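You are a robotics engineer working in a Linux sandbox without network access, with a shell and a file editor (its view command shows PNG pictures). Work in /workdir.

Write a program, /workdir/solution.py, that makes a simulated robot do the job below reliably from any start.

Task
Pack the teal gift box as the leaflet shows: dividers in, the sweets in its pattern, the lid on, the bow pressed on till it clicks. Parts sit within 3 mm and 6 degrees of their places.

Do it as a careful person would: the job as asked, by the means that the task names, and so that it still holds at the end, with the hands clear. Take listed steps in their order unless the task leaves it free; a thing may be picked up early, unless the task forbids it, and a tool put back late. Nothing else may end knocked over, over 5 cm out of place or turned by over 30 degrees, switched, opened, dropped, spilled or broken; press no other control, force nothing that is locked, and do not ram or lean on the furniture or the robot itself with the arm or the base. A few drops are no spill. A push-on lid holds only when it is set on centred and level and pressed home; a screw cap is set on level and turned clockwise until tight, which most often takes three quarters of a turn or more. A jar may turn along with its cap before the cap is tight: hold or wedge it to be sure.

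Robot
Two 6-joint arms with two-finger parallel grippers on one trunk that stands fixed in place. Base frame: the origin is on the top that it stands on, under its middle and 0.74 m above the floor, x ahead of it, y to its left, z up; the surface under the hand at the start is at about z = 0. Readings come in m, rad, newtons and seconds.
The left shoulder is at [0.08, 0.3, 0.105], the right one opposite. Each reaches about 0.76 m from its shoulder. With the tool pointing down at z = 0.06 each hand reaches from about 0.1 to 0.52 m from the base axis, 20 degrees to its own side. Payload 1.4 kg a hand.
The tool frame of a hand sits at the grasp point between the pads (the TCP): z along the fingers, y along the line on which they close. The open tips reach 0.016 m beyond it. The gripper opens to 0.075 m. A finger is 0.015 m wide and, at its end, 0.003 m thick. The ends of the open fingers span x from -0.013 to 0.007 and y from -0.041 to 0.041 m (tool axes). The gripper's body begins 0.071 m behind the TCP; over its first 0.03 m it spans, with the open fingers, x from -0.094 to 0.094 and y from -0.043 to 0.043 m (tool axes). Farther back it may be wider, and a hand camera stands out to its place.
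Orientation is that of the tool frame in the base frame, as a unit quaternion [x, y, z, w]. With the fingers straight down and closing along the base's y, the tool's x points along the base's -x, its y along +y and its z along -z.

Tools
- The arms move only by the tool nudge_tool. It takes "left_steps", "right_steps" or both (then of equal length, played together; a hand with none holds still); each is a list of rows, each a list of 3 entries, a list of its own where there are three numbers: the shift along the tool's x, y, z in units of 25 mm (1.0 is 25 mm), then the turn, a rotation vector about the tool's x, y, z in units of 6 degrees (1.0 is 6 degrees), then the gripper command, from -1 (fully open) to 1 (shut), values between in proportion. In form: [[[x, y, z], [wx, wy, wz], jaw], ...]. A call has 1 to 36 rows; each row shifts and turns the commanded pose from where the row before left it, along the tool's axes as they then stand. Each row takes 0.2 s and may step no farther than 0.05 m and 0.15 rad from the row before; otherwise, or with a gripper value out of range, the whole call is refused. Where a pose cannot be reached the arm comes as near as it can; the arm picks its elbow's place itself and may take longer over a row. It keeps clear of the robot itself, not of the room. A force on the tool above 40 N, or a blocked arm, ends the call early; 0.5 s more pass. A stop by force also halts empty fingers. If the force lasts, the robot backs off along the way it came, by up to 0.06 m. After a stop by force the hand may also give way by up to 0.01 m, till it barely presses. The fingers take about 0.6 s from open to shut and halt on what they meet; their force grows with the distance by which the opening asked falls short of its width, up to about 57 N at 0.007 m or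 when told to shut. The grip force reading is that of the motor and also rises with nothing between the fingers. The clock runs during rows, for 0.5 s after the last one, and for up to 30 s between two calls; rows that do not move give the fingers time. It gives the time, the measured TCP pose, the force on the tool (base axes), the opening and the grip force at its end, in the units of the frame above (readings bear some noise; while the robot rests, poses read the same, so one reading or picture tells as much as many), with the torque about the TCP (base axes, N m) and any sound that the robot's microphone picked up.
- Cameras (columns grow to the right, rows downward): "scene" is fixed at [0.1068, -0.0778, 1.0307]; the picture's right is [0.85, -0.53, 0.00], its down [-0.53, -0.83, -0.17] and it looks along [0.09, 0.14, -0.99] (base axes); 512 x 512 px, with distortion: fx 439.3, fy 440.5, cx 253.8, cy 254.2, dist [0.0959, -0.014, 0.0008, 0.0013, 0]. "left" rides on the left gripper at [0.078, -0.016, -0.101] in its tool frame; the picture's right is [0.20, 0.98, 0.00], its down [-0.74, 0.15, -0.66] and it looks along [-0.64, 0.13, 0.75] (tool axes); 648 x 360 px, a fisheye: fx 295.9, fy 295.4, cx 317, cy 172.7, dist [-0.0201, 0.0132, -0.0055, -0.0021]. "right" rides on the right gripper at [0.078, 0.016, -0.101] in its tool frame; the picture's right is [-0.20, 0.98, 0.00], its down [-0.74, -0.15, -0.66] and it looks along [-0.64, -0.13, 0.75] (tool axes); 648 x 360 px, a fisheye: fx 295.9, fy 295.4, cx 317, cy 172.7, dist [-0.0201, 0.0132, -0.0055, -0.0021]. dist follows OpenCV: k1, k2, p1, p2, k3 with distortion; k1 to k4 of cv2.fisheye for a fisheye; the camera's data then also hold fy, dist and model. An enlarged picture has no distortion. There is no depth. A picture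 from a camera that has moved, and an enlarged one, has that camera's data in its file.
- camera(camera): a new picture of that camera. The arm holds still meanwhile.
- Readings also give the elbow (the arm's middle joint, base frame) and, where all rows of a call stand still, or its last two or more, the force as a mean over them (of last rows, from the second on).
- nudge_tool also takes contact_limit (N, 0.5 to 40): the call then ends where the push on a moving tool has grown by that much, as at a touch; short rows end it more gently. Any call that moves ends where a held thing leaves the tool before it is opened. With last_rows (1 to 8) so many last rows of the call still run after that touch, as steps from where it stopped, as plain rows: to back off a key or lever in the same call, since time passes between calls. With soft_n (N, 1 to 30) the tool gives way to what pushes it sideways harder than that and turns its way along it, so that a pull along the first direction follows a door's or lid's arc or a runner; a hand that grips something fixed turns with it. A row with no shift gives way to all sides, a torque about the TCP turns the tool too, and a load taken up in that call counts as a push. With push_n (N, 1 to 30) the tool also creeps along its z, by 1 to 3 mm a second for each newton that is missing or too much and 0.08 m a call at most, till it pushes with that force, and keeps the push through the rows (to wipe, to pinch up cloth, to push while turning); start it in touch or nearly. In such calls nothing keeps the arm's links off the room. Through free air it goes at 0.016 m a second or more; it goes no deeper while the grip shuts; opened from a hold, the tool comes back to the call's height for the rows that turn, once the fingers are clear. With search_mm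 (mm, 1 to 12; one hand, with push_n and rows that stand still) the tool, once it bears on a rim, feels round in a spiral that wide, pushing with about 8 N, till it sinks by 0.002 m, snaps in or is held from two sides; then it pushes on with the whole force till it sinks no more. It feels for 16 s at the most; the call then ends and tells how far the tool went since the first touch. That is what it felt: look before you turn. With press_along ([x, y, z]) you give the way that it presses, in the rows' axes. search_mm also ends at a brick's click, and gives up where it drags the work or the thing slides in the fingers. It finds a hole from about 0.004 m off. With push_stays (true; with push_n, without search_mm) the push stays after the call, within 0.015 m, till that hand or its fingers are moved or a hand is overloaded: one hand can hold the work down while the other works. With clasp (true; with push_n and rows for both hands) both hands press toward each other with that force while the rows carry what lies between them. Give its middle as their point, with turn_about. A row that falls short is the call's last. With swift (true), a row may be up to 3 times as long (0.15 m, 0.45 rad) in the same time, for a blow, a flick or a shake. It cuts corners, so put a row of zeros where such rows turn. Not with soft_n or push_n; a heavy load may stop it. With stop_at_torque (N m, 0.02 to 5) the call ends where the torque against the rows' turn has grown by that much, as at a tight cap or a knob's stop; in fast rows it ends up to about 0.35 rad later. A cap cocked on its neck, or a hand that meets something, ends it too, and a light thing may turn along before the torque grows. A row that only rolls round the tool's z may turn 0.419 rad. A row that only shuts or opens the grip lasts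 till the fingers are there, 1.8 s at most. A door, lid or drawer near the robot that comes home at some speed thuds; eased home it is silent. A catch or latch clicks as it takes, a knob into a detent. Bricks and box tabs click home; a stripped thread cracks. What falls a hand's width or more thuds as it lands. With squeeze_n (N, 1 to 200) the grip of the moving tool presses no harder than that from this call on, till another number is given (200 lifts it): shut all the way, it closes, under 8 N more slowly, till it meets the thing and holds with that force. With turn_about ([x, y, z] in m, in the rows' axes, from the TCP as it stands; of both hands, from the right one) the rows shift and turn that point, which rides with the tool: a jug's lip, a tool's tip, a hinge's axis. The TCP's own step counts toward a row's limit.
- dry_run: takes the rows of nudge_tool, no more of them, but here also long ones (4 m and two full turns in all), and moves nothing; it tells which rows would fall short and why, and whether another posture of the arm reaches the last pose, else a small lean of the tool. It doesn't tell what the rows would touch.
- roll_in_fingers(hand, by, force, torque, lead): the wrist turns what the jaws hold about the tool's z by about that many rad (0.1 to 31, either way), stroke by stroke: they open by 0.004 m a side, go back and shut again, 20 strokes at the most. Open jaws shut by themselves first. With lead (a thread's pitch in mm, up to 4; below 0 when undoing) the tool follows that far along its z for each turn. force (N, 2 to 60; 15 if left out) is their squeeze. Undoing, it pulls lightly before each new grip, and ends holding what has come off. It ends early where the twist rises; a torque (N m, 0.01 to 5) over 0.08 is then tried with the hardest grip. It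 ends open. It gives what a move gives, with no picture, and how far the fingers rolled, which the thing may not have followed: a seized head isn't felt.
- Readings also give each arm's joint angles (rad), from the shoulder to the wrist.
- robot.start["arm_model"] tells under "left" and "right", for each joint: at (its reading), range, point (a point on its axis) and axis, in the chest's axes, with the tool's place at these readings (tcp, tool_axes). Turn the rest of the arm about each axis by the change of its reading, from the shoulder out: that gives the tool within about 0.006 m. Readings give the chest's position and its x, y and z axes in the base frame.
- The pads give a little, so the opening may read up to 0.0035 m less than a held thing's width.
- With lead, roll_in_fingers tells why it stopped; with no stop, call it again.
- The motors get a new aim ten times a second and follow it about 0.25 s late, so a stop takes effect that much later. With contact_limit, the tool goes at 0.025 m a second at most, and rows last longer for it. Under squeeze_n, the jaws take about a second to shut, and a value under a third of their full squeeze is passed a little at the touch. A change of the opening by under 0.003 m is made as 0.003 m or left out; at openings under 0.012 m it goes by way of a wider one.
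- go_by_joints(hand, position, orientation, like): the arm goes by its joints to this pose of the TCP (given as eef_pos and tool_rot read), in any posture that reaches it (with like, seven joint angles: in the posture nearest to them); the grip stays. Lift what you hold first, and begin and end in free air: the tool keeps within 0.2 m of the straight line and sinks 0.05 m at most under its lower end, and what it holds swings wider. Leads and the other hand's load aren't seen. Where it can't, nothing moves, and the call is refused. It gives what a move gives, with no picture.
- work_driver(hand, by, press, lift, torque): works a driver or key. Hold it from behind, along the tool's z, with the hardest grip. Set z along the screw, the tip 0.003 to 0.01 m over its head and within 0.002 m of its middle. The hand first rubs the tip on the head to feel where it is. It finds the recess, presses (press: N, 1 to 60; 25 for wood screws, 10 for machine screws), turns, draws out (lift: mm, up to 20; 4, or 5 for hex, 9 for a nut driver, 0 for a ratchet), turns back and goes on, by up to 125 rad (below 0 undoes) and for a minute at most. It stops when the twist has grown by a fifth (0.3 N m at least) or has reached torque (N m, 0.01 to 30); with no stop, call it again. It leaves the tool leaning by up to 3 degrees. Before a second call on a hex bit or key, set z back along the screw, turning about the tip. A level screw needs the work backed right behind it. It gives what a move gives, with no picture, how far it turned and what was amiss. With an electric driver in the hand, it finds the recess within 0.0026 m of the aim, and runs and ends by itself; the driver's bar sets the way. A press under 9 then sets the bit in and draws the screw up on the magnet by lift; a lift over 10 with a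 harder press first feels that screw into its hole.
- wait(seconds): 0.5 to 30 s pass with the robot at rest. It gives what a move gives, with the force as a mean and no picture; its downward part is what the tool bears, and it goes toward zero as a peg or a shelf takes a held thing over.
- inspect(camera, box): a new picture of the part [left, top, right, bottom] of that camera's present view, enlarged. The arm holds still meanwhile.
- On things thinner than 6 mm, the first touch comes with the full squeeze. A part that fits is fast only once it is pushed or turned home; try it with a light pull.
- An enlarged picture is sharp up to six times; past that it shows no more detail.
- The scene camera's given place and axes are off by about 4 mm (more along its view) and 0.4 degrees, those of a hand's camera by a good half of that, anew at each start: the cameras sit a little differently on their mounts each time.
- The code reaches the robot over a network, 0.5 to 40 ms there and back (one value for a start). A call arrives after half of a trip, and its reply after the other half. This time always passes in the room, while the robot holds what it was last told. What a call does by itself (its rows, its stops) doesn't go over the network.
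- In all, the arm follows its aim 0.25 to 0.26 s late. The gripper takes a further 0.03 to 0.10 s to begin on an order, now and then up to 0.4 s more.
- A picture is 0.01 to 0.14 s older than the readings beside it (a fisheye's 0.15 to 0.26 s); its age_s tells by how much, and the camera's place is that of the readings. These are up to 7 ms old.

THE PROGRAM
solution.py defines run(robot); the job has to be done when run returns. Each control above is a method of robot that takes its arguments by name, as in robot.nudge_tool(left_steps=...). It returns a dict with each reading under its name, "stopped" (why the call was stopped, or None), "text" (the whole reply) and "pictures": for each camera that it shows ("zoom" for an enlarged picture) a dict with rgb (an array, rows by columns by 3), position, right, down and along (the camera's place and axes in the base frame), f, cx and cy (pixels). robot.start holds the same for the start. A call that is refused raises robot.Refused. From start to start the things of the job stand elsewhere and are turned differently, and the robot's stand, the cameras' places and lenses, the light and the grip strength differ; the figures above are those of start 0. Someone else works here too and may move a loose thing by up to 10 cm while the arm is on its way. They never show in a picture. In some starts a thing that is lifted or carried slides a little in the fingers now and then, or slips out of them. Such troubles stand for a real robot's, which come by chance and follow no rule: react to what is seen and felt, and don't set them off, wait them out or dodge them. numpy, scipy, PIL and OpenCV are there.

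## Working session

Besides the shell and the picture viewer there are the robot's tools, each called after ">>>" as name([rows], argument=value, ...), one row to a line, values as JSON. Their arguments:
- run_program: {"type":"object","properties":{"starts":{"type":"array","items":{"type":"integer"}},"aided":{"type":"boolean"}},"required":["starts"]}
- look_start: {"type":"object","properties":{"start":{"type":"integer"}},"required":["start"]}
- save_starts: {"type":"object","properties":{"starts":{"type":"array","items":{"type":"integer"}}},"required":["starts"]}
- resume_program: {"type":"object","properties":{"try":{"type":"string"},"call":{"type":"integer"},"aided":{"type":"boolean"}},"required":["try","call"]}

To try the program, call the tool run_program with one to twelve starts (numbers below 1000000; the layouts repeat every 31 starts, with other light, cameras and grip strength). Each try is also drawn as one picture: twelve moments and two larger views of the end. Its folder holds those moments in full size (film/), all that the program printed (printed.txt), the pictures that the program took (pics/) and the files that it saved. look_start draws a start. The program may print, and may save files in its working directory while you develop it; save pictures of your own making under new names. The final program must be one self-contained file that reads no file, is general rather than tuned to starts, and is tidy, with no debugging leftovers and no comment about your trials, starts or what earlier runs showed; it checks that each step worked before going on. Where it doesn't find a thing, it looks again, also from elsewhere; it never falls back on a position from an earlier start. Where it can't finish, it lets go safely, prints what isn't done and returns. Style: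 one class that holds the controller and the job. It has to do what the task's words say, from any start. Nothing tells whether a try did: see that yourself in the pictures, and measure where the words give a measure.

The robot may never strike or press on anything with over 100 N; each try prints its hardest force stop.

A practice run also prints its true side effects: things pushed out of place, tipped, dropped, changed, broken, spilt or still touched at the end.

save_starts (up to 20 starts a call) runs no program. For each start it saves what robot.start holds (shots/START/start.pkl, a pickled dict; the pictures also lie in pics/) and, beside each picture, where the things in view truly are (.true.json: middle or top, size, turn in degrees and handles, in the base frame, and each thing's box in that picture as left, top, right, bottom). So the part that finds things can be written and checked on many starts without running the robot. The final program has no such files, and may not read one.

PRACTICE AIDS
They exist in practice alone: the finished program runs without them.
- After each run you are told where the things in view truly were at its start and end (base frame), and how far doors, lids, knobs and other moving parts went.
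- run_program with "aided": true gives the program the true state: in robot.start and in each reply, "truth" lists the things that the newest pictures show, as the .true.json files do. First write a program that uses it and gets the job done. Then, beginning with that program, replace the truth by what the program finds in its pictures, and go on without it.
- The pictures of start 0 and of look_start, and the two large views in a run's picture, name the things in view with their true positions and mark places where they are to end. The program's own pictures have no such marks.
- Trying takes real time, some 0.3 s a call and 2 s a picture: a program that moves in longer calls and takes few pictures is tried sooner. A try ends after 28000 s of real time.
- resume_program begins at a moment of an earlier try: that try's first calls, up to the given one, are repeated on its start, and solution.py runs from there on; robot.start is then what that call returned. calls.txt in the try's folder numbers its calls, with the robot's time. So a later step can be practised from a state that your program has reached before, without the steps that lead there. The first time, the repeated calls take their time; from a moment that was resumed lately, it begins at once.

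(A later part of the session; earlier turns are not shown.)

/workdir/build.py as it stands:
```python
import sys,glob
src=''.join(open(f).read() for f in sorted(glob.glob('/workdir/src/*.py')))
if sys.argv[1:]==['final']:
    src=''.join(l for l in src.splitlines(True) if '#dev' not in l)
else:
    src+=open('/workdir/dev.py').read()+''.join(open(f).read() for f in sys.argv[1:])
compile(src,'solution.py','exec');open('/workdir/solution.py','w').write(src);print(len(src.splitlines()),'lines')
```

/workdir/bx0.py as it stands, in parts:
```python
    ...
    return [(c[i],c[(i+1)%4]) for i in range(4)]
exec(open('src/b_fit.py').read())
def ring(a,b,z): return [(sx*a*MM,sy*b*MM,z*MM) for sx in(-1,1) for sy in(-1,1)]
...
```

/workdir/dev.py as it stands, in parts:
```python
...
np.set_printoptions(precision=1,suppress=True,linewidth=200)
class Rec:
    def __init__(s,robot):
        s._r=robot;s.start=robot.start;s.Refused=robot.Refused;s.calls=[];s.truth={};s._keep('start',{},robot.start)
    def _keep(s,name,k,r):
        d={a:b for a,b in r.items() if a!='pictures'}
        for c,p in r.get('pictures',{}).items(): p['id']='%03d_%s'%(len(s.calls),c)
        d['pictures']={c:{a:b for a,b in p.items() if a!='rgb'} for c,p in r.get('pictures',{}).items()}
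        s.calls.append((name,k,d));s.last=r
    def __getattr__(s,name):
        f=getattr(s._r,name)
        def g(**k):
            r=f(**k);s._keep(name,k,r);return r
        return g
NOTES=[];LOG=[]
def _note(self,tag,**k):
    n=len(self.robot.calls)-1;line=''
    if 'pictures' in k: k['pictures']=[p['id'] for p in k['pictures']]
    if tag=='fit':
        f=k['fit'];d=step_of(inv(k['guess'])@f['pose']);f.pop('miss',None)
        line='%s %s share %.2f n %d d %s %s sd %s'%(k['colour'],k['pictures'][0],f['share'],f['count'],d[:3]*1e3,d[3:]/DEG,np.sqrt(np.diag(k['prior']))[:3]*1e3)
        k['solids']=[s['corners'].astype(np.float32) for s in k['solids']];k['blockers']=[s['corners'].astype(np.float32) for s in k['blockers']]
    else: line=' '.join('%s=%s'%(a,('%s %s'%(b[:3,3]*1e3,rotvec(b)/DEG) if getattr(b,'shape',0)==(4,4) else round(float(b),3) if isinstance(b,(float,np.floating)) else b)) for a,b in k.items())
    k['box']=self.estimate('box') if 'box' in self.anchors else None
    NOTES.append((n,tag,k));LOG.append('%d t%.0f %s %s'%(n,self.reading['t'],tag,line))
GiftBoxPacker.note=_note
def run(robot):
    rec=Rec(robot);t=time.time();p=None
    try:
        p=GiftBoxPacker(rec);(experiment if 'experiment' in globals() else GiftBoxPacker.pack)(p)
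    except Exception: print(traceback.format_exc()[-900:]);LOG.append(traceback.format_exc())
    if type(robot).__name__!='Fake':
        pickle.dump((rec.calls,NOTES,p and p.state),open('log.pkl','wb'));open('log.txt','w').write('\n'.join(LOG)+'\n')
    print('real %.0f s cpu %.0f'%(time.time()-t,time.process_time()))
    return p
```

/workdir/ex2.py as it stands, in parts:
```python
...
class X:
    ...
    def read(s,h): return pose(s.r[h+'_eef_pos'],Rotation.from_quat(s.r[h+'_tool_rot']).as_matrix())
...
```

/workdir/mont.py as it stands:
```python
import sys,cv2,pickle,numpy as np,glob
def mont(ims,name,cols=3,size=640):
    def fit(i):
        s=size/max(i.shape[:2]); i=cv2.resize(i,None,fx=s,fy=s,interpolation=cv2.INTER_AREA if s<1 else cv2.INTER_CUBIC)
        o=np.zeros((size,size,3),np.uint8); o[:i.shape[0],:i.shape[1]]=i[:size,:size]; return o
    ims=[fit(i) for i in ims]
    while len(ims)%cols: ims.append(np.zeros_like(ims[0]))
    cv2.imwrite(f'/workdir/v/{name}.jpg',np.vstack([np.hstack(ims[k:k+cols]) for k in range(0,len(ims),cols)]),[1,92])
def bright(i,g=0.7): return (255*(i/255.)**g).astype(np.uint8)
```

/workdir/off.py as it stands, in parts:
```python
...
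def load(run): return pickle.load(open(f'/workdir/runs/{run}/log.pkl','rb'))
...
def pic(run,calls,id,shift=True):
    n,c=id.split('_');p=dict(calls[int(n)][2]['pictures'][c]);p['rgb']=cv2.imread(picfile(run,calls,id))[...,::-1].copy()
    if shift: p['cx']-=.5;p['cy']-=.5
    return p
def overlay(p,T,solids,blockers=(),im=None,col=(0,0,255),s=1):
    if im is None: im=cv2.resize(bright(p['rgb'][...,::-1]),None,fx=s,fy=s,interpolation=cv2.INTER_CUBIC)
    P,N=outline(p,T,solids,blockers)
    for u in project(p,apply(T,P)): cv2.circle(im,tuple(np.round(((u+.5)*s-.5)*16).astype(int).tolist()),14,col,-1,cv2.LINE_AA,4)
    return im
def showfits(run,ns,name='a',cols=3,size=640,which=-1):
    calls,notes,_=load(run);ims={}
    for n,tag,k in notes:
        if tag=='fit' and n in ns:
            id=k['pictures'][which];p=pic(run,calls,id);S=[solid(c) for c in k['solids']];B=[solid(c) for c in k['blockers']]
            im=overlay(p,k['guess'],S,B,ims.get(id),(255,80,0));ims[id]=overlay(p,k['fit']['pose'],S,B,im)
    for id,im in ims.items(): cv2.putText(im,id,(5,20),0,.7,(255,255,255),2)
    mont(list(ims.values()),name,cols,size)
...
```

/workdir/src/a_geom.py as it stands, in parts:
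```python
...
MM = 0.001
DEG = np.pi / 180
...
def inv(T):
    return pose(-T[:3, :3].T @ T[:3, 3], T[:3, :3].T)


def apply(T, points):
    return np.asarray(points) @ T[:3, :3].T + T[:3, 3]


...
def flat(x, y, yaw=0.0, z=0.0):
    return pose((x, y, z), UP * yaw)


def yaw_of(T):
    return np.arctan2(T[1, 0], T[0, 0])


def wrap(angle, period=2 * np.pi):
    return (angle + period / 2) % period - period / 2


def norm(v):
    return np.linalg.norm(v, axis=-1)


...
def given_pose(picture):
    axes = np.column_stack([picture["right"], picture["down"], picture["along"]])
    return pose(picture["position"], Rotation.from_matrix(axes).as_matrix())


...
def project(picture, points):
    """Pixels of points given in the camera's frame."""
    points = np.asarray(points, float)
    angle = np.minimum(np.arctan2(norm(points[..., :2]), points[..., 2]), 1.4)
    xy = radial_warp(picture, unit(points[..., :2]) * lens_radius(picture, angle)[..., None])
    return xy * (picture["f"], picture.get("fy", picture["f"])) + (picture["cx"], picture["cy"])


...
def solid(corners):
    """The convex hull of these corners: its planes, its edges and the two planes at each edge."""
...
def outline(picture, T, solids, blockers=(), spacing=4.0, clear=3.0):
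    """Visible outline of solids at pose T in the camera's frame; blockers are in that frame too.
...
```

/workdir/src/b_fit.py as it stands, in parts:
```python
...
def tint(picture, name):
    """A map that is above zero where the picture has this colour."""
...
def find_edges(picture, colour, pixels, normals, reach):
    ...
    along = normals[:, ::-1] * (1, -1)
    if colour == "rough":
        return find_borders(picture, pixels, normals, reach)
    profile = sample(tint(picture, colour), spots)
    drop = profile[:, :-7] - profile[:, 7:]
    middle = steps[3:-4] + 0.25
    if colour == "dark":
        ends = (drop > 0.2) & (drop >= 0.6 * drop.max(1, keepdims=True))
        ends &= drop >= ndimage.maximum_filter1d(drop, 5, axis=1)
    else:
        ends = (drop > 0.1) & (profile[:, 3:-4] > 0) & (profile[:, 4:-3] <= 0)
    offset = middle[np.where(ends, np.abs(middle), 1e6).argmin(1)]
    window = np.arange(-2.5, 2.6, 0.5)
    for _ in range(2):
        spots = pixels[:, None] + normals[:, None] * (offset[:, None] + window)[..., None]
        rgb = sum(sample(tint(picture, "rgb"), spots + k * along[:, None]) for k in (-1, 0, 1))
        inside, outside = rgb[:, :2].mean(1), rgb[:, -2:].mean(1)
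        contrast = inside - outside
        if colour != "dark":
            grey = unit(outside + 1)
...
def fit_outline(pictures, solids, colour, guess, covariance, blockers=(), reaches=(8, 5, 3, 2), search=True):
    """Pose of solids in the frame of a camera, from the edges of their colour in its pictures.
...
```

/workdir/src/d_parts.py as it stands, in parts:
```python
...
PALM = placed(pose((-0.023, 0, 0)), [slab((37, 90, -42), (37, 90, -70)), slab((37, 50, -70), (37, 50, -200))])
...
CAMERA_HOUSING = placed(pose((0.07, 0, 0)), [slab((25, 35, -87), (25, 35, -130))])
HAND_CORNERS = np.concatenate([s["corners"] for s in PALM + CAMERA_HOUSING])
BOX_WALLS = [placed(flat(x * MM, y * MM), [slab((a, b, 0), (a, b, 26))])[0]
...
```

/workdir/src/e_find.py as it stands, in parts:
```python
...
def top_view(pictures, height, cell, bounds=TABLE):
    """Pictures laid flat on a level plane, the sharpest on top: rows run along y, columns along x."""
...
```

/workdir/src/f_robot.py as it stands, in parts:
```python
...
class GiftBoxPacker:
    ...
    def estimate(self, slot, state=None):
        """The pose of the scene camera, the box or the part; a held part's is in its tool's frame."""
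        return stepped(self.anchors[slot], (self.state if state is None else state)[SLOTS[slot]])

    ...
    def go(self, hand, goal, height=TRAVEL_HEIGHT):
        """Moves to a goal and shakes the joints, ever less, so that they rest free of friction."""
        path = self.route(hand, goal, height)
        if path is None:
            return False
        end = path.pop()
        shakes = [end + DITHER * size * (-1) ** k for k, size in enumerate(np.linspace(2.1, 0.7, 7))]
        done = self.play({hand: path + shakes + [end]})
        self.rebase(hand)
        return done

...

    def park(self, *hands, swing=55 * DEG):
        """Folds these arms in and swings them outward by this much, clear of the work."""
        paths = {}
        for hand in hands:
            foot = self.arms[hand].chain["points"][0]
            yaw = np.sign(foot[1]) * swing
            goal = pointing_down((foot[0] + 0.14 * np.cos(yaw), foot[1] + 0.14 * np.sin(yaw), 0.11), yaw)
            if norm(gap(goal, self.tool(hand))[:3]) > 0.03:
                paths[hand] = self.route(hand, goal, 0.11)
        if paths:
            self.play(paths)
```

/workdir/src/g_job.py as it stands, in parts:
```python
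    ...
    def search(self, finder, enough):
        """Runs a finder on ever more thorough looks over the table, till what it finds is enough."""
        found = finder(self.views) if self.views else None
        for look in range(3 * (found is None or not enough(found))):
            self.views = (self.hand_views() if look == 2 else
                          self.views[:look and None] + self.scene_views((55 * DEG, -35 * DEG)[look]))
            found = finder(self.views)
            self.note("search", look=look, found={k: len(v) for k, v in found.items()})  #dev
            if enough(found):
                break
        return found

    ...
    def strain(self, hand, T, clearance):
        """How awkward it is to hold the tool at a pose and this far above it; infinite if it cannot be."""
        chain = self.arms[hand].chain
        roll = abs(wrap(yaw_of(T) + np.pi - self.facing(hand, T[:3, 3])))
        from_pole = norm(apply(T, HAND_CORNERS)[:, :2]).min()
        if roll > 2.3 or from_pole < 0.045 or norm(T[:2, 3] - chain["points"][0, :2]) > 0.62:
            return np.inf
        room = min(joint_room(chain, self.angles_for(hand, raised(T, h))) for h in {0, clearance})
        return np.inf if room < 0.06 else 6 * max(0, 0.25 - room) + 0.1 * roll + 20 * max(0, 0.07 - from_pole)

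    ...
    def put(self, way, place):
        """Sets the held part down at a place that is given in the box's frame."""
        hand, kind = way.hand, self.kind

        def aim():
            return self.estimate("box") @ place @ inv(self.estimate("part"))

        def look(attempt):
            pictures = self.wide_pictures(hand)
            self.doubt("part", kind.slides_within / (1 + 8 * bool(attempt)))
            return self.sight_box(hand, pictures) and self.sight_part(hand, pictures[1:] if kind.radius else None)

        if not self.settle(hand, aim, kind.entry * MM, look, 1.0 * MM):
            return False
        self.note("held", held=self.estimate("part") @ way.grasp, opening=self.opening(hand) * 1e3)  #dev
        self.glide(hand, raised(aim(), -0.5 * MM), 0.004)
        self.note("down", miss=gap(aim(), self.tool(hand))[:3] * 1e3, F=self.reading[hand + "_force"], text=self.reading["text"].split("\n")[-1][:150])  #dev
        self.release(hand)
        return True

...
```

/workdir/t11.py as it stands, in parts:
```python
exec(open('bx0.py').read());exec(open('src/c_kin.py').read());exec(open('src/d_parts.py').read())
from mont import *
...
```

```bash
cd /workdir; grep -v "fit dark" runs/013_start31/log.txt | cut -c1-170 | sed -n '1,2p;10,62p'; echo ...; grep -E "search|check|down|held" runs/013_start31/log.txt | tail -12 | cut -c1-150; echo; tail -22 runs/013_start38/log.txt | head -13| cut -c1-170
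```

```text
9 t4 search look=0 found={'box': 1}
10 t4 fit teal 010_zoom share 0.99 n 278 d [ 2.8 -0.9 -8.3] [ 1.1 -1.   0.4] sd [13.  12.9  7.9]
52 t86 search look=1 found={'long': 0, 'short': 2}
83 t160 search look=2 found={'long': 2, 'short': 2}
83 t160 plan kind=long hand=left cost=0.309 grasp=[-35.    0.   22.8] [  0. 180.   0.] source=[169.9 351.3   8. ] [  0.    0.  110.7] place=[  0.  -23.5   4. ] [  0.   0.
84 t164 stopped text=t: 164.1
left_eef_pos: [0.1905, 0.2943, 0.0932]
left_tool_rot: [0.825, -0.564, 0.019, 0.017]
left_force: [-0.2, 2.0, 1.8]
left_wrist_torque: [-0.06, 0.05, -0.03]
left_opening: 0.0237
left_grip_force: 0.2
left_joint angles: [-0.37, -0.607, 0.0, 2.382, 1.374, 1.52, 1.573]
left_elbow: [-0.062, 0.2531, 0.322]
left hand out of reach, approached as far as the arm can: row 15 (row 15: the arm would meet 
86 t167 fit gold 086_zoom share 0.76 n 100 d [ 0.9 -0.  -0.4] [ 0.4 -0.   0.5] sd [6.5 5.8 2.5]
86 t167 settle miss=[ 1.2  1.5  2.1 -0.1  0.5  0.3] error=3.282
88 t170 fit gold 088_zoom share 0.78 n 104 d [-0.1  0.1  0.1] [-0.1 -0.   0. ] sd [0.8 0.7 1.3]
88 t170 settle miss=[-0.2  0.5  0.4  0.  -0.2 -0. ] error=0.908
89 t172 down miss=[ 1.5 -1.  -0.3] part=[169.9 352.    8. ] [  0.2   0.2 111.1] F=[1.1, -0.4, -1.4]
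90 t173 grip opening=1.9 F=57.1 held=[1.  0.  0.4] [ 0. -0.  0.]
95 t189 fit teal 094_left share 0.93 n 276 d [ 0.3 -0.3 -0.2] [-0.5 -0.3 -0.1] sd [1.7 1.8 1.6]
95 t189 fit gold 095_zoom share 0.95 n 77 d [-0.2 -0.   0.7] [-0.3 -0.4  0. ] sd [2.1 0.3 2.1]
95 t189 settle miss=[ -3.  -23.  -12.    0.2  -0.7  -0.4] error=26.913
98 t192 fit teal 097_left share 0.95 n 247 d [0.3 0.1 0.3] [ 0. -0. -0.] sd [0.7 0.8 0.7]
98 t192 fit gold 098_zoom share 0.94 n 76 d [-0.2 -0.   0.6] [ 0.1 -0.3 -0. ] sd [0.7 0.2 1.3]
98 t192 settle miss=[-0.  -0.2 -0.3  0.3  0.1  0.4] error=1.086
98 t192 held held=[ 1.6  0.1 -0.3] [ 0.1 -0.5 -0. ] opening=1.9
99 t195 down miss=[ 0.2  0.3 -2. ] F=[-1.6, -0.9, 2.0] text=chest axes: [[1.0, 0.0, 0.0], [0.0, 1.0, 0.0], [0.0, 0.0, 1.0]]
104 t201 fit teal 103_left share 0.97 n 220 d [-0.7  0.8 -0.4] [ 0.1 -0.1 -0.1] sd [0.7 0.7 0.6]
104 t201 fit gold 104_zoom share 0.67 n 90 d [-0.3  0.5 -0.4] [ 0.4  0.2 -0.3] sd [2.5 3.1 1.6]
104 t201 check miss=[-0.1 -0.5  1.9 -0.6  0.1 -0.1]
104 t201 plan kind=long hand=left cost=0.224 grasp=[-35.    0.   22.8] [  0. 180.   0.] source=[202.6 365.4   8. ] [  0.    0.  109.7] place=[ 0.  23.5  4. ] [ -0.   0. 1
107 t215 fit gold 107_zoom share 0.57 n 63 d [-2.6  1.5  0.1] [1.  0.1 1.2] sd [6.4 5.5 1.9]
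107 t215 settle miss=[ -7.1  18.  -11.8  -0.5   0.7   1.5] error=24.492
109 t218 fit gold 109_zoom share 0.78 n 104 d [ 0.4 -0.1 -0.3] [-0.2  0.2  0.1] sd [0.8 0.8 1.3]
109 t218 settle miss=[-0.5  1.6 -0.9  0.1  0.1 -0.3] error=2.377
111 t221 fit gold 111_zoom share 0.76 n 106 d [ 0.1  0.2 -0.1] [-0.1  0.2 -0. ] sd [0.7 0.7 1.2]
111 t221 settle miss=[ 0.7  0.1  0.5 -0.  -0.3 -0.2] error=1.461
112 t223 down miss=[ 0.5 -0.1 -0.2] part=[202.2 363.2   8. ] [  0.3   0.5 110.9] F=[1.9, 1.3, 0.2]
113 t224 grip opening=1.9 F=56.6 held=[-0.1  0.   0.1] [0.  0.1 0. ]
118 t241 fit teal 117_left share 0.97 n 307 d [ 0.6 -0.6  0.1] [-0.2 -0.2 -0. ] sd [1.7 1.7 1.6]
118 t241 fit gold 118_zoom share 0.93 n 74 d [-0.4  0.  -0.1] [-0.3 -0.3  0. ] sd [2.1 0.3 2.1]
118 t241 settle miss=[ -3.4 -22.8 -12.5   0.1  -0.4   0.1] error=26.268
121 t244 fit teal 120_left share 0.98 n 322 d [-0.7  1.5  0.2] [-0.   0.1 -0.2] sd [0.7 0.8 0.7]
121 t244 fit gold 121_zoom share 0.91 n 73 d [-0.1  0.   0.3] [ 0.1 -0.   0. ] sd [0.9 0.2 1.3]
121 t244 settle miss=[ 0.3 -0.5  1.  -0.1 -0.1 -0.3] error=1.303
124 t246 fit teal 123_left share 0.99 n 416 d [ 0.5  0.  -0. ] [-0.2  0.   0.1] sd [0.7 0.7 0.7]
124 t246 fit gold 124_zoom share 0.91 n 73 d [-0.1  0.   0.2] [ 0.1 -0.   0. ] sd [0.8 0.2 1.2]
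124 t246 settle miss=[-2.  -0.1 -1.   0.1 -0.   0.1] error=2.44
127 t249 fit teal 126_left share 0.99 n 318 d [ 0.1 -0.2  0.1] [-0.  -0.1 -0.1] sd [0.7 0.7 0.6]
127 t249 fit gold 127_zoom share 0.91 n 73 d [-0.  -0.   0.1] [ 0. -0.  0.] sd [0.8 0.2 1.2]
127 t249 settle miss=[-0.4  1.2 -0.3 -0.   0.   0.1] error=1.373
127 t249 held held=[ 0.6  0.  -0.1] [ 0.1 -0.2 -0.1] opening=1.9
128 t252 down miss=[ 0.1 -0.3 -3.2] F=[-0.8, -1.3, 3.8] text=chest axes: [[1.0, 0.0, 0.0], [0.0, 1.0, 0.0], [0.0, 0.0, 1.0]]
...
152 t274 search look=1 found={'long': 2, 'short': 2}
183 t347 search look=2 found={'long': 2, 'short': 2}
188 t359 down miss=[0.4 1.6 0.5] part=[266.8 386.1   8. ] [  0.1   0.1 110.6] F=[-2.1, -0.1, -1.2]
189 t360 grip opening=1.9 F=56.8 held=[-1.4  0.   0.1] [ 0.  -0.1  0. ]
200 t377 held held=[-0.8  0.2  0.9] [ 0.4 -1.1  0.1] opening=1.9
201 t380 down miss=[ 0.8 -0.5 -0.7] F=[0.5, -1.0, 1.0] text=chest axes: [[1.0, 0.0, 0.0], [0.0, 1.0, 0.0], [0.0, 0.0, 1.0]]
206 t386 check miss=[ 3.2  0.9 -0.2 -0.  -5.1 -0. ]
212 t401 down miss=[-0.3 -1.1  0. ] part=[233.6 374.5   8. ] [  0.   -0.  110.7] F=[2.9, 2.1, 1.4]
213 t402 grip opening=1.9 F=57.0 held=[0.6 0.  0.2] [0.  0.1 0. ]
227 t422 held held=[1.4 0.3 1.2] [ 0.5 -0.9  0.1] opening=1.9
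228 t425 down miss=[ 0.2  0.3 -0.8] F=[-0.1, 0.6, 0.8] text=chest axes: [[1.0, 0.0, 0.0], [0.0, 1.0, 0.0], [0.0, 0.0, 1.0]]
233 t431 check miss=[ 2.5  0.1 -0.2 -0.3 -5.8 -0.1]

128 t254 plan kind=short hand=left cost=0.202 grasp=[-9.   0.  22.8] [  0. 180.   0.] source=[320.5 372.9   8. ] [ 0.   0.  93.2] place=[-0.  0.  4.] [ -0.  -0. -90.]
131 t269 fit gold 131_zoom share 0.53 n 57 d [3.7 1.8 0.3] [-0.1 -0.1  0.4] sd [6.4 5.4 2. ]
131 t269 settle miss=[ -3.3  25.1 -11.5  -0.   -0.4   0.4] error=28.3
133 t273 fit gold 133_zoom share 0.60 n 83 d [ 0.  -0.   0.2] [ 0.1  0.1 -0. ] sd [0.9 0.8 2. ]
133 t273 settle miss=[ 1.   1.1  2.1  0.3 -0.  -0.2] error=2.271
135 t276 fit gold 135_zoom share 0.61 n 86 d [0.4 0.5 0.4] [ 0.1  0.  -0. ] sd [0.7 0.7 1.7]
135 t276 settle miss=[-0.9 -0.3 -0.  -0.1  0.2  0.4] error=1.447
136 t278 down miss=[-0.9 -0.9 -1.6] part=[318.8 376.1   8. ] [-0.   0.  93.6] F=[2.1, 0.8, 0.0]
137 t279 grip opening=1.9 F=55.5 held=[0.1 0.  2. ] [0.  0.1 0. ]
142 t290 fit teal 141_left share 0.90 n 332 d [-2.  -0.   0.1] [ 0.3  0.1 -0. ] sd [1.7 1.7 1.5]
142 t290 fit gold 142_zoom share 0.35 n 28 d [-0.  -0.  -0.1] [ 0.  -0.2  0. ] sd [2.1 0.3 2.1]
Traceback (most recent call last):
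  File "solution.py", line 1256, in run
```

```bash
cd /workdir; python - <<'E'
exec(open('off.py').read())
showfits('013_start38',[131,135,142],'a',3,600);showfits('013_start31',[104,206,86],'b',3,600)
a=cv2.imread('v/a.jpg');b=cv2.imread('v/b.jpg');cv2.imwrite('v/a.jpg',np.vstack([a,b]))
c=load('013_start31')[0];t=c[84][2]['text'];print(t[t.index('left hand out'):][:400]);print(c[83][0],c[82][2]['left_eef_pos'])
print(open('shots/0/pics/000_scene.true.json').read()[:600])
E
```

```text
left hand out of reach, approached as far as the arm can: row 15 (row 15: the arm would meet the robot's body; short by 0.016 m and 0.0 rad)
right_eef_pos: [0.1569, -0.4198, 0.1143]
right_tool_rot: [0.477, 0.878, 0.001, 0.033]
right_force: [2.6, -0.8, 2.0]
right_wrist_torque: [0.02, -0.03, 0.0]
right_opening: 0.0749
right_grip_force: 0.0
right_joint angles: [-0.939, -0.344, 0.0, 2.143, 1.283, 1.54Traceback (most recent call last):
  File "<stdin>", line 4, in <module>
KeyError: 'left_eef_pos'
```

View /workdir/v/a.jpg

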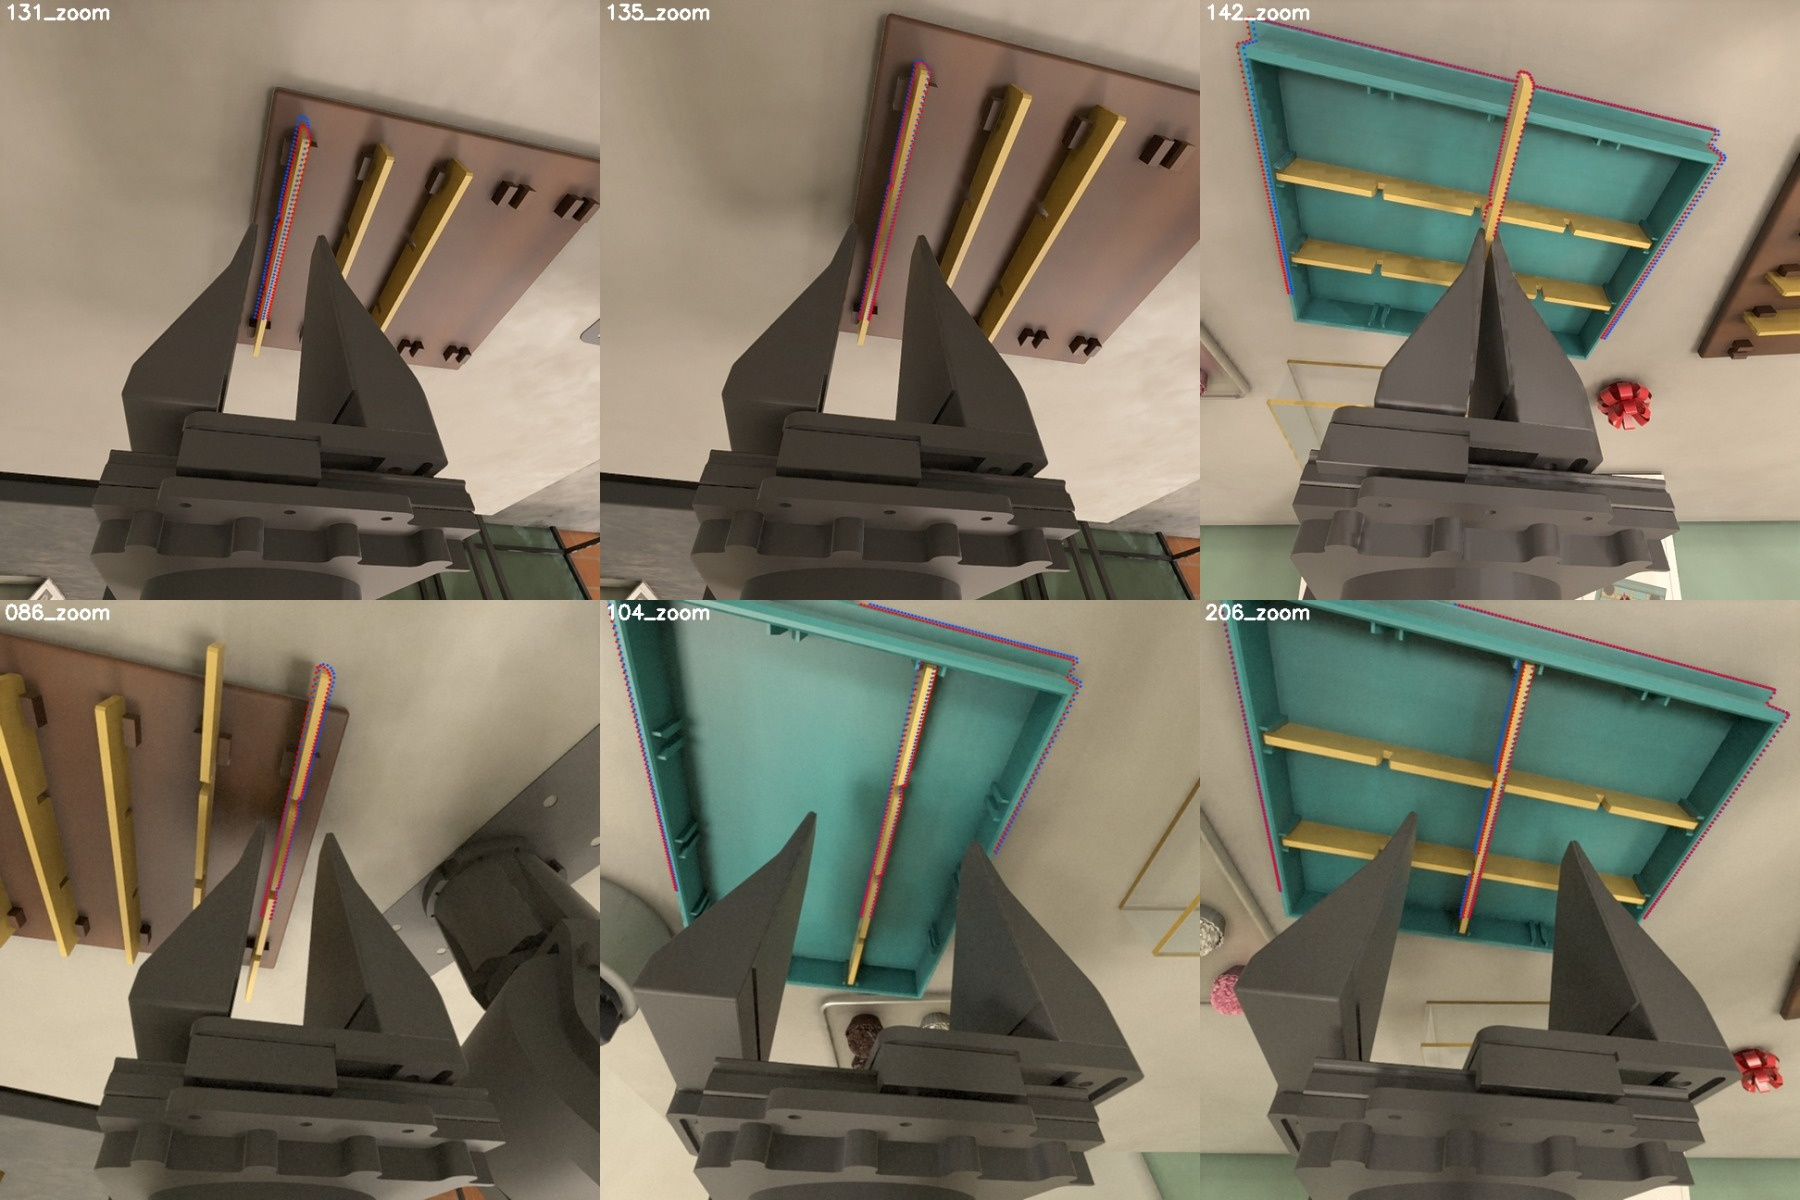

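```bash
cd /workdir; cat > t15.py <<'E'
exec(open('off.py').read())
np.set_printoptions(precision=2,linewidth=220)
for run,n,y in(('013_start38',142,150),('013_start38',135,150),('013_start31',86,100),('013_start31',206,110)):
    calls=load(run)[0];p=pic(run,calls,'%03d_zoom'%n);im=p['rgb'].astype(float)
    x0={142:338,135:325,86:340,206:345}[n];row=im[y-1:y+2,x0-16:x0+18:2].mean(0)
    print(n,'median',np.median(im[:300].reshape(-1,3),0),'grip',np.median(im[450:520,200:450].reshape(-1,3),0));print(row.T.astype(int));r,g,b=row.T;print(((g-b)/(g+b+20)))
E
python t15.py; python - <<'E'
exec(open('/workdir/off.py').read())
ims=[]
for run,rng in (('013_start31',range(2,10)),('013_start31',range(44,53)),('013_start38',range(2,10))):
    calls=load(run)[0];P=[pic(run,calls,'%03d_zoom'%i) for i in rng if calls[i][0]=='inspect']
    for p in P:p['camera']=given_pose(p)
    v=top_view(P,.019,MM,(np.array([0.05,.2]),np.array([.45,.55])));im=v['rgb'][...,::-1].copy();ims.append(im.copy());im[tint(v,'gold')>0]=(255,0,0);ims.append(im)
mont(ims,'a',6,300)
E
```

```text
142 median [105. 117.  99.] grip [64. 56. 50.]
[[ 49  48  70 123 126 127 159 209 211 213 214 212  75  53  52  51  52]
 [ 88  85  86 109 107 106 121 154 155 157 158 168  89  96  98  97  99]
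 [ 77  75  63  66  60  56  53  63  62  63  63  86  57  85  86  86  87]]
[0.06 0.06 0.13 0.22 0.25 0.27 0.35 0.38 0.39 0.39 0.39 0.3  0.19 0.05 0.06 0.06 0.05]
135 median [109.  88.  70.] grip [35. 30. 24.]
[[ 23  22  20  20  19  21  19  35  90  91 115 168 169 171 172 110  80]
 [ 14  14  13  13  12  13  12  21  63  63  80 123 123 126 128  79  59]
 [  7   7   5   7   5   7   4   2  27  23  27  54  51  53  58  41  46]]
[0.15 0.17 0.19 0.16 0.17 0.16 0.22 0.45 0.32 0.37 0.42 0.35 0.37 0.36 0.34 0.27 0.1 ]
86 median [96. 81. 58.] grip [37. 33. 25.]
[[ 43  43  45  51  63  76  93 103 111 160 200 200 200 199 189 109 107]
 [ 36  36  37  43  54  66  70  76  80 124 156 153 155 154 151  91  94]
 [ 24  24  26  30  41  46  38  34  34  57  73  70  70  71  86  61  75]]
[0.15 0.15 0.13 0.13 0.12 0.15 0.25 0.32 0.34 0.33 0.33 0.34 0.35 0.34 0.25 0.17 0.1 ]
206 median [54. 94. 78.] grip [55. 49. 41.]
[[ 42  42  39  46  51  58 170 219 218 218 217 105  56  53  52  56  51]
 [ 67  65  60  61  62  59 138 171 168 169 175 101  84  83  84  88  84]
 [ 57  55  51  44  41  29  68  74  70  71  86  59  71  71  73  75  72]]
[0.07 0.07 0.07 0.14 0.17 0.28 0.31 0.37 0.38 0.38 0.31 0.23 0.07 0.07 0.06 0.07 0.07]
```

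View /workdir/v/a.jpg

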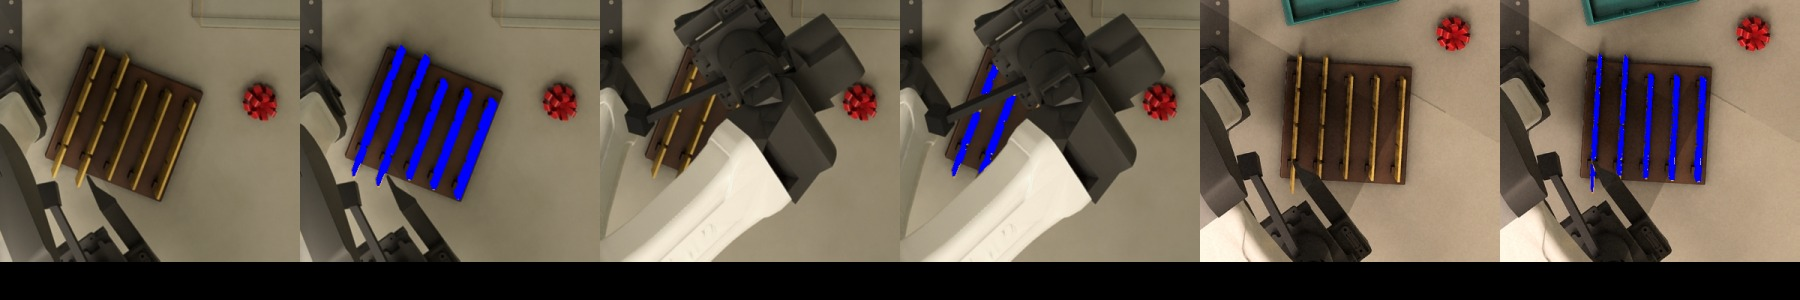

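```bash
cd /workdir; cat >> off.py <<'E'
def getfit(run,n,colour=None,i=-1):
    calls,notes,_=load(run);k=[k for m,tag,k in notes if m==n and tag=='fit' and colour in(None,k['colour'])][i]
    return k,[pic(run,calls,id) for id in k['pictures']],[solid(c) for c in k['solids']],[solid(c) for c in k['blockers']]
def zoomfit(run,n,colour=None,s=3,i=-1,T=None,S=None):
    k,P,S0,B=getfit(run,n,colour,i);p=P[-1];T=k['fit']['pose'] if T is None else T;S=S or S0
    im=overlay(p,T,S,B,s=s);u=project(p,apply(T,outline(p,T,S,B)[0]))
    if not len(u): return im
    c=(u.min(0)+u.max(0))/2;h=max(np.ptp(u,axis=0).max()/2+15,40)
    return cv2.getRectSubPix(im,(int(2*h*s),)*2,tuple((c*s).tolist()))
E
python - <<'E'
exec(open('/workdir/off.py').read())
mont([zoomfit('013_start38',142,'gold'),zoomfit('013_start38',135,'gold'),zoomfit('013_start31',206,'gold')],'a',3,600)
E
```

```text
(no output)
```

View /workdir/v/a.jpg

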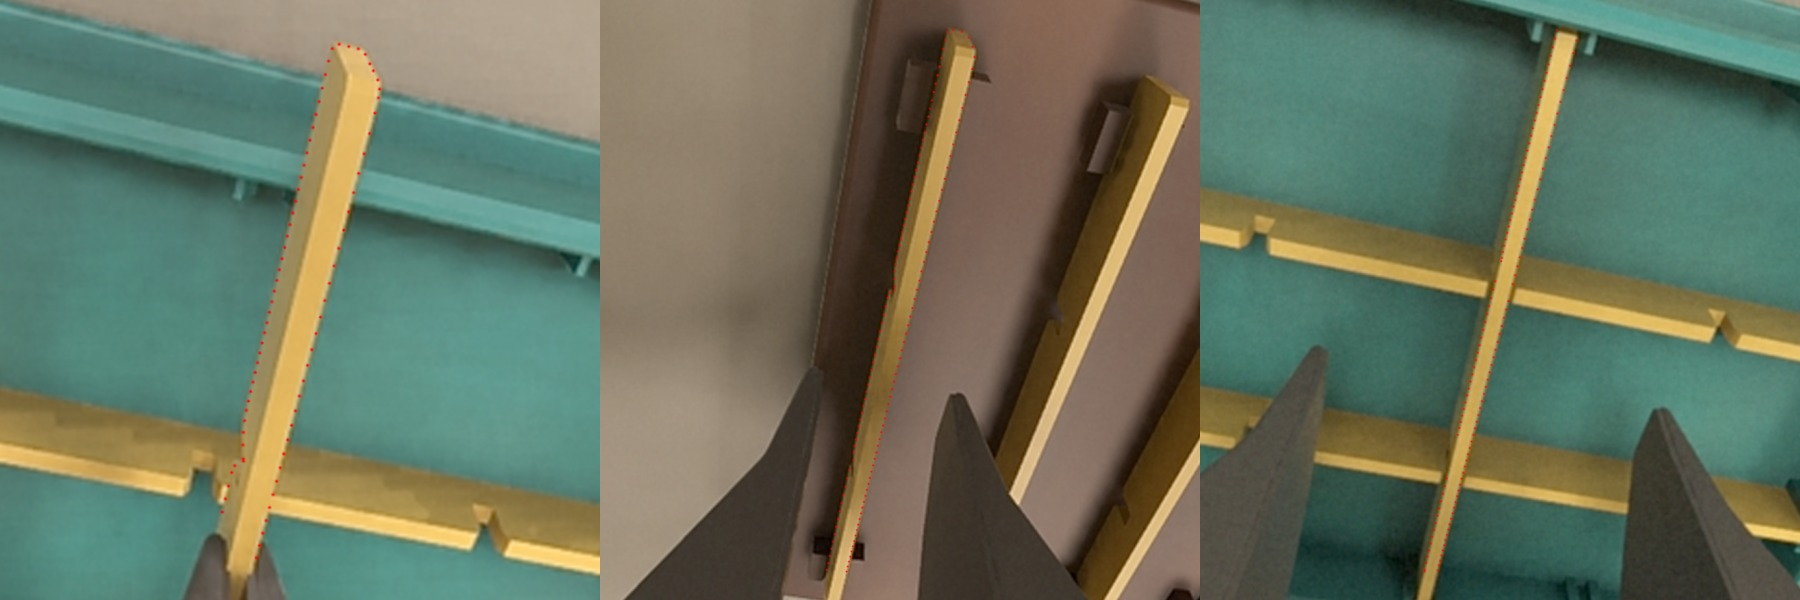

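```bash
cd /workdir
python - <<'E'
def sub(f,a,b):
    s=open('/workdir/src/'+f).read();assert a in s,(f,a);open('/workdir/src/'+f,'w').write(s.replace(a,b))
sub('b_fit.py','''        ends &= drop >= ndimage.maximum_filter1d(drop, 5, axis=1)
    else:
        ends = (drop > 0.1) & (profile[:, 3:-4] > 0) & (profile[:, 4:-3] <= 0)
''','''    else:
        ends = (drop > 0.08) & (profile[:, :-7] > -0.07) & (profile[:, 7:] < -0.04)
    ends &= drop >= ndimage.maximum_filter1d(np.where(ends, drop, 0), 5, axis=1)
''')
sub('f_robot.py','path + shakes + [end]','path + shakes + [end] * 3')
sub('f_robot.py','swing=55 * DEG','swing=95 * DEG')
sub('f_robot.py','foot[0] + 0.14 * np.cos(yaw), foot[1] + 0.14 * np.sin(yaw)','foot[0] + 0.12 * np.cos(yaw), foot[1] + 0.12 * np.sin(yaw)')
sub('g_job.py','(55 * DEG, -35 * DEG)','(95 * DEG, -35 * DEG)')
sub('g_job.py','''        from_pole = norm(apply(T, HAND_CORNERS)[:, :2]).min()
        if roll > 2.3 or from_pole < 0.045 or''','''        posts = [(0, 0)] + [arm.chain["points"][0, :2] + (0.01, 0) for arm in self.arms.values()]
        space = norm(apply(T, HAND_RIM)[:, None, :2] - posts).min()
        if roll > 2.3 or space < 0.025 or''')
sub('g_job.py','20 * max(0, 0.07 - from_pole)','30 * max(0, 0.065 - space)')
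sub('d_parts.py','''HAND_CORNERS = np.concatenate([s["corners"] for s in PALM + CAMERA_HOUSING])''','''HAND_RIM = np.concatenate([np.linspace(*edge, 7) for s in PALM + CAMERA_HOUSING for edge in s["edges"]])''')
sub('g_job.py',''', text=self.reading["text"].split("\\n")[-1][:150])''',')')
s=open('/workdir/dev.py').read()
s=s.replace("    NOTES.append(","""    if tag=='check' and 'truth' in self.robot.last:
        tr=self.robot.last['truth'];b=[t for t in tr if 'box' in t['name']]
        if b:
            B=flat(*b[0]['centre'][:2],b[0]['yaw']*DEG)
            if abs(wrap(yaw_of(B)-yaw_of(k['box'])))>2: B=B@flat(0,0,np.pi)
            e=apply(inv(k['box']),self.estimate('part')[:3,3]);L=[apply(inv(B),t['centre']) for t in tr if self.kind.name in t['name']]
            if L: line+=' est %s true %s'%(e*1e3,min(L,key=lambda x:norm(x-e))*1e3)
    NOTES.append(""")
s=s.replace("    def _keep(s,name,k,r):\n","    def _keep(s,name,k,r):\n        t=r.get('text','')\n        if 'sound' in t or 'hear' in t: LOG.append('%d SOUND %s'%(len(s.calls),[l for l in t.split('\\n') if 'sound' in l or 'hear' in l]))\n")
s=s.replace("NOTES=[];LOG=[]\n","").replace("class Rec:","NOTES=[];LOG=[]\nclass Rec:").replace("print(traceback.format_exc()[-900:])","print(traceback.format_exc()[-120:])")
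open('/workdir/dev.py','w').write(s)
E
python build.py; python - <<'E'
exec(open('/workdir/off.py').read())
for run in('013_start38','013_start31'):
    calls,notes,_=load(run);out=[]
    for n,tag,k in notes:
        if tag=='fit' and k['colour'] in('gold',) or tag=='fit' and k['colour']=='teal' and n%5==0:
            k,P,S,B=getfit(run,n,k['colour']);f=fit_outline(P,S,k['colour'],k['guess'],2*k['prior'],B)
            out.append('%d%s %.2f>%.2f'%(n,k['colour'][0],k['fit']['share'],f['share']))
    print(', '.join(out))
E
```

```text
1271 lines
20t 0.97>0.99, 25t 1.00>0.99, 81g 0.49>0.99, 83g 0.59>0.98, 90t 0.92>0.95, 90g 0.95>1.00, 93g 0.65>1.00, 99g 0.68>0.90, 102g 0.66>0.97, 104g 0.64>0.98, 106g 0.64>0.98, 113g 0.99>0.97, 116g 0.69>0.99, 119g 0.73>0.99, 122g 0.70>0.99, 128g 0.95>0.80, 131g 0.53>0.98, 133g 0.60>0.99, 135g 0.61>1.00, 142g 0.35>0.85
10t 0.99>0.99, 30t 0.88>0.87, 86g 0.76>0.95, 88g 0.78>0.96, 95t 0.93>0.97, 95g 0.95>1.00, 98g 0.94>1.00, 104g 0.67>0.94, 107g 0.57>0.94, 109g 0.78>0.93, 111g 0.76>0.95, 118g 0.93>0.99, 121g 0.91>0.97, 124g 0.91>0.97, 127g 0.91>0.99, 133g 0.79>0.82, 185g 0.63>1.00, 187g 0.63>0.92, 194g 0.46>0.83, 197g 0.51>0.87, 200t 0.96>0.94, 200g 0.49>0.87, 206g 0.81>0.84, 209g 0.58>0.96, 211g 0.72>0.91, 218g 0.73>0.90, 221g 0.53>0.89, 224g 0.55>0.87, 227g 0.51>0.87, 233g 0.81>0.81
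```

>>> run_program(starts=[31,38], aided=true)

```text
start 31: the program ran to its end; ended at 216 s after 99 calls; force stops 0; side effects: none; picture: runs/014_start31/film.png
truly, at the start (base frame, m): teal gift box middle [0.16, 0.069, 0.013], turned 81.0 degrees; long divider middle [0.168, 0.349, 0.017], turned -69.0 degrees; long divider middle [0.201, 0.362, 0.017], turned -69.0 degrees; short divider middle [0.234, 0.375, 0.017], turned -69.0 degrees; short divider middle [0.266, 0.387, 0.017], turned -69.0 degrees; short divider middle [0.299, 0.4, 0.017], turned -69.0 degrees; chocolate sweet middle [0.179, -0.108, 0.019], turned -86.0 degrees; chocolate sweet middle [0.183, -0.168, 0.019], turned -49.0 degrees; chocolate sweet middle [0.187, -0.228, 0.019], turned -12.0 degrees; chocolate sweet middle [0.192, -0.288, 0.019], turned 25.0 degrees; coconut sweet middle [0.239, -0.104, 0.019], turned -49.0 degrees; coconut sweet middle [0.243, -0.164, 0.019], turned -12.0 degrees; coconut sweet middle [0.247, -0.223, 0.019], turned 25.0 degrees; coconut sweet middle [0.252, -0.283, 0.019], turned 62.0 degrees; pink sweet middle [0.299, -0.099, 0.019], turned -12.0 degrees; pink sweet middle [0.303, -0.159, 0.019], turned 25.0 degrees
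truly, at the end (base frame, m): teal gift box middle [0.224, 0.072, 0.013], turned 79.0 degrees; long divider middle [0.168, 0.349, 0.017], turned -69.0 degrees; long divider middle [0.201, 0.362, 0.017], turned -69.0 degrees; short divider middle [0.234, 0.375, 0.017], turned -69.0 degrees; short divider middle [0.266, 0.387, 0.017], turned -69.0 degrees; short divider middle [0.299, 0.4, 0.017], turned -69.0 degrees; chocolate sweet middle [0.179, -0.108, 0.019], turned -86.0 degrees; chocolate sweet middle [0.183, -0.168, 0.019], turned -49.0 degrees; chocolate sweet middle [0.187, -0.228, 0.019], turned -12.0 degrees; chocolate sweet middle [0.192, -0.288, 0.019], turned 25.0 degrees; coconut sweet middle [0.239, -0.104, 0.019], turned -49.0 degrees; coconut sweet middle [0.243, -0.164, 0.019], turned -12.0 degrees; coconut sweet middle [0.247, -0.223, 0.019], turned 25.0 degrees; coconut sweet middle [0.252, -0.283, 0.019], turned 62.0 degrees; pink sweet middle [0.299, -0.099, 0.019], turned -12.0 degrees; pink sweet middle [0.303, -0.159, 0.019], turned 25.0 degrees
                                 ^^^^^^^^^^^^^^^
AttributeError: 'types.SimpleNamespace' object has no attribute 'goal'

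real 189 s cpu 10

start 38: the program ran to its end; ended at 401 s after 184 calls; force stops 0; side effects: none; picture: runs/014_start38/film.png
truly, at the start (base frame, m): teal gift box middle [0.228, 0.124, 0.013], turned 77.0 degrees; long divider middle [0.184, 0.367, 0.017], turned -87.0 degrees; long divider middle [0.219, 0.369, 0.017], turned -87.0 degrees; short divider middle [0.253, 0.371, 0.017], turned -87.0 degrees; short divider middle [0.288, 0.373, 0.017], turned -87.0 degrees; short divider middle [0.323, 0.375, 0.017], turned -87.0 degrees; chocolate sweet middle [0.239, -0.107, 0.019], turned -91.0 degrees; chocolate sweet middle [0.238, -0.167, 0.019], turned -54.0 degrees; chocolate sweet middle [0.237, -0.227, 0.019], turned -17.0 degrees; chocolate sweet middle [0.236, -0.287, 0.019], turned 20.0 degrees; coconut sweet middle [0.299, -0.108, 0.019], turned -54.0 degrees; coconut sweet middle [0.298, -0.168, 0.019], turned -17.0 degrees; coconut sweet middle [0.297, -0.228, 0.019], turned 20.0 degrees; coconut sweet middle [0.296, -0.288, 0.019], turned 57.0 degrees; pink sweet middle [0.359, -0.109, 0.019], turned -17.0 degrees; pink sweet middle [0.358, -0.169, 0.019], turned 20.0 degrees
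truly, at the end (base frame, m): teal gift box middle [0.229, 0.123, 0.013], turned 77.0 degrees; long divider middle [0.252, 0.117, 0.014], turned -103.0 degrees; long divider middle [0.206, 0.128, 0.014], turned 77.0 degrees; short divider middle [0.229, 0.122, 0.014], turned 167.0 degrees; short divider middle [0.239, 0.169, 0.014], turned 167.0 degrees; short divider middle [0.218, 0.077, 0.014], turned 167.0 degrees; chocolate sweet middle [0.239, -0.107, 0.019], turned -91.0 degrees; chocolate sweet middle [0.238, -0.167, 0.019], turned -54.0 degrees; chocolate sweet middle [0.237, -0.227, 0.019], turned -17.0 degrees; chocolate sweet middle [0.168, 0.068, 0.02], turned 127.0 degrees; coconut sweet middle [0.299, -0.108, 0.019], turned -54.0 degrees; coconut sweet middle [0.298, -0.168, 0.019], turned -17.0 degrees; coconut sweet middle [0.297, -0.228, 0.019], turned 20.0 degrees; coconut sweet middle [0.296, -0.288, 0.019], turned 57.0 degrees; pink sweet middle [0.359, -0.109, 0.019], turned -17.0 degrees; pink sweet middle [0.358, -0.169, 0.019], turned 20.0 degrees
~~~~~~~^^^^^^
  File "solution.py", line 1212, in pack_all
    raise Unfinished("failed")
<run_path>.Unfinished: failed

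real 407 s cpu 15
```

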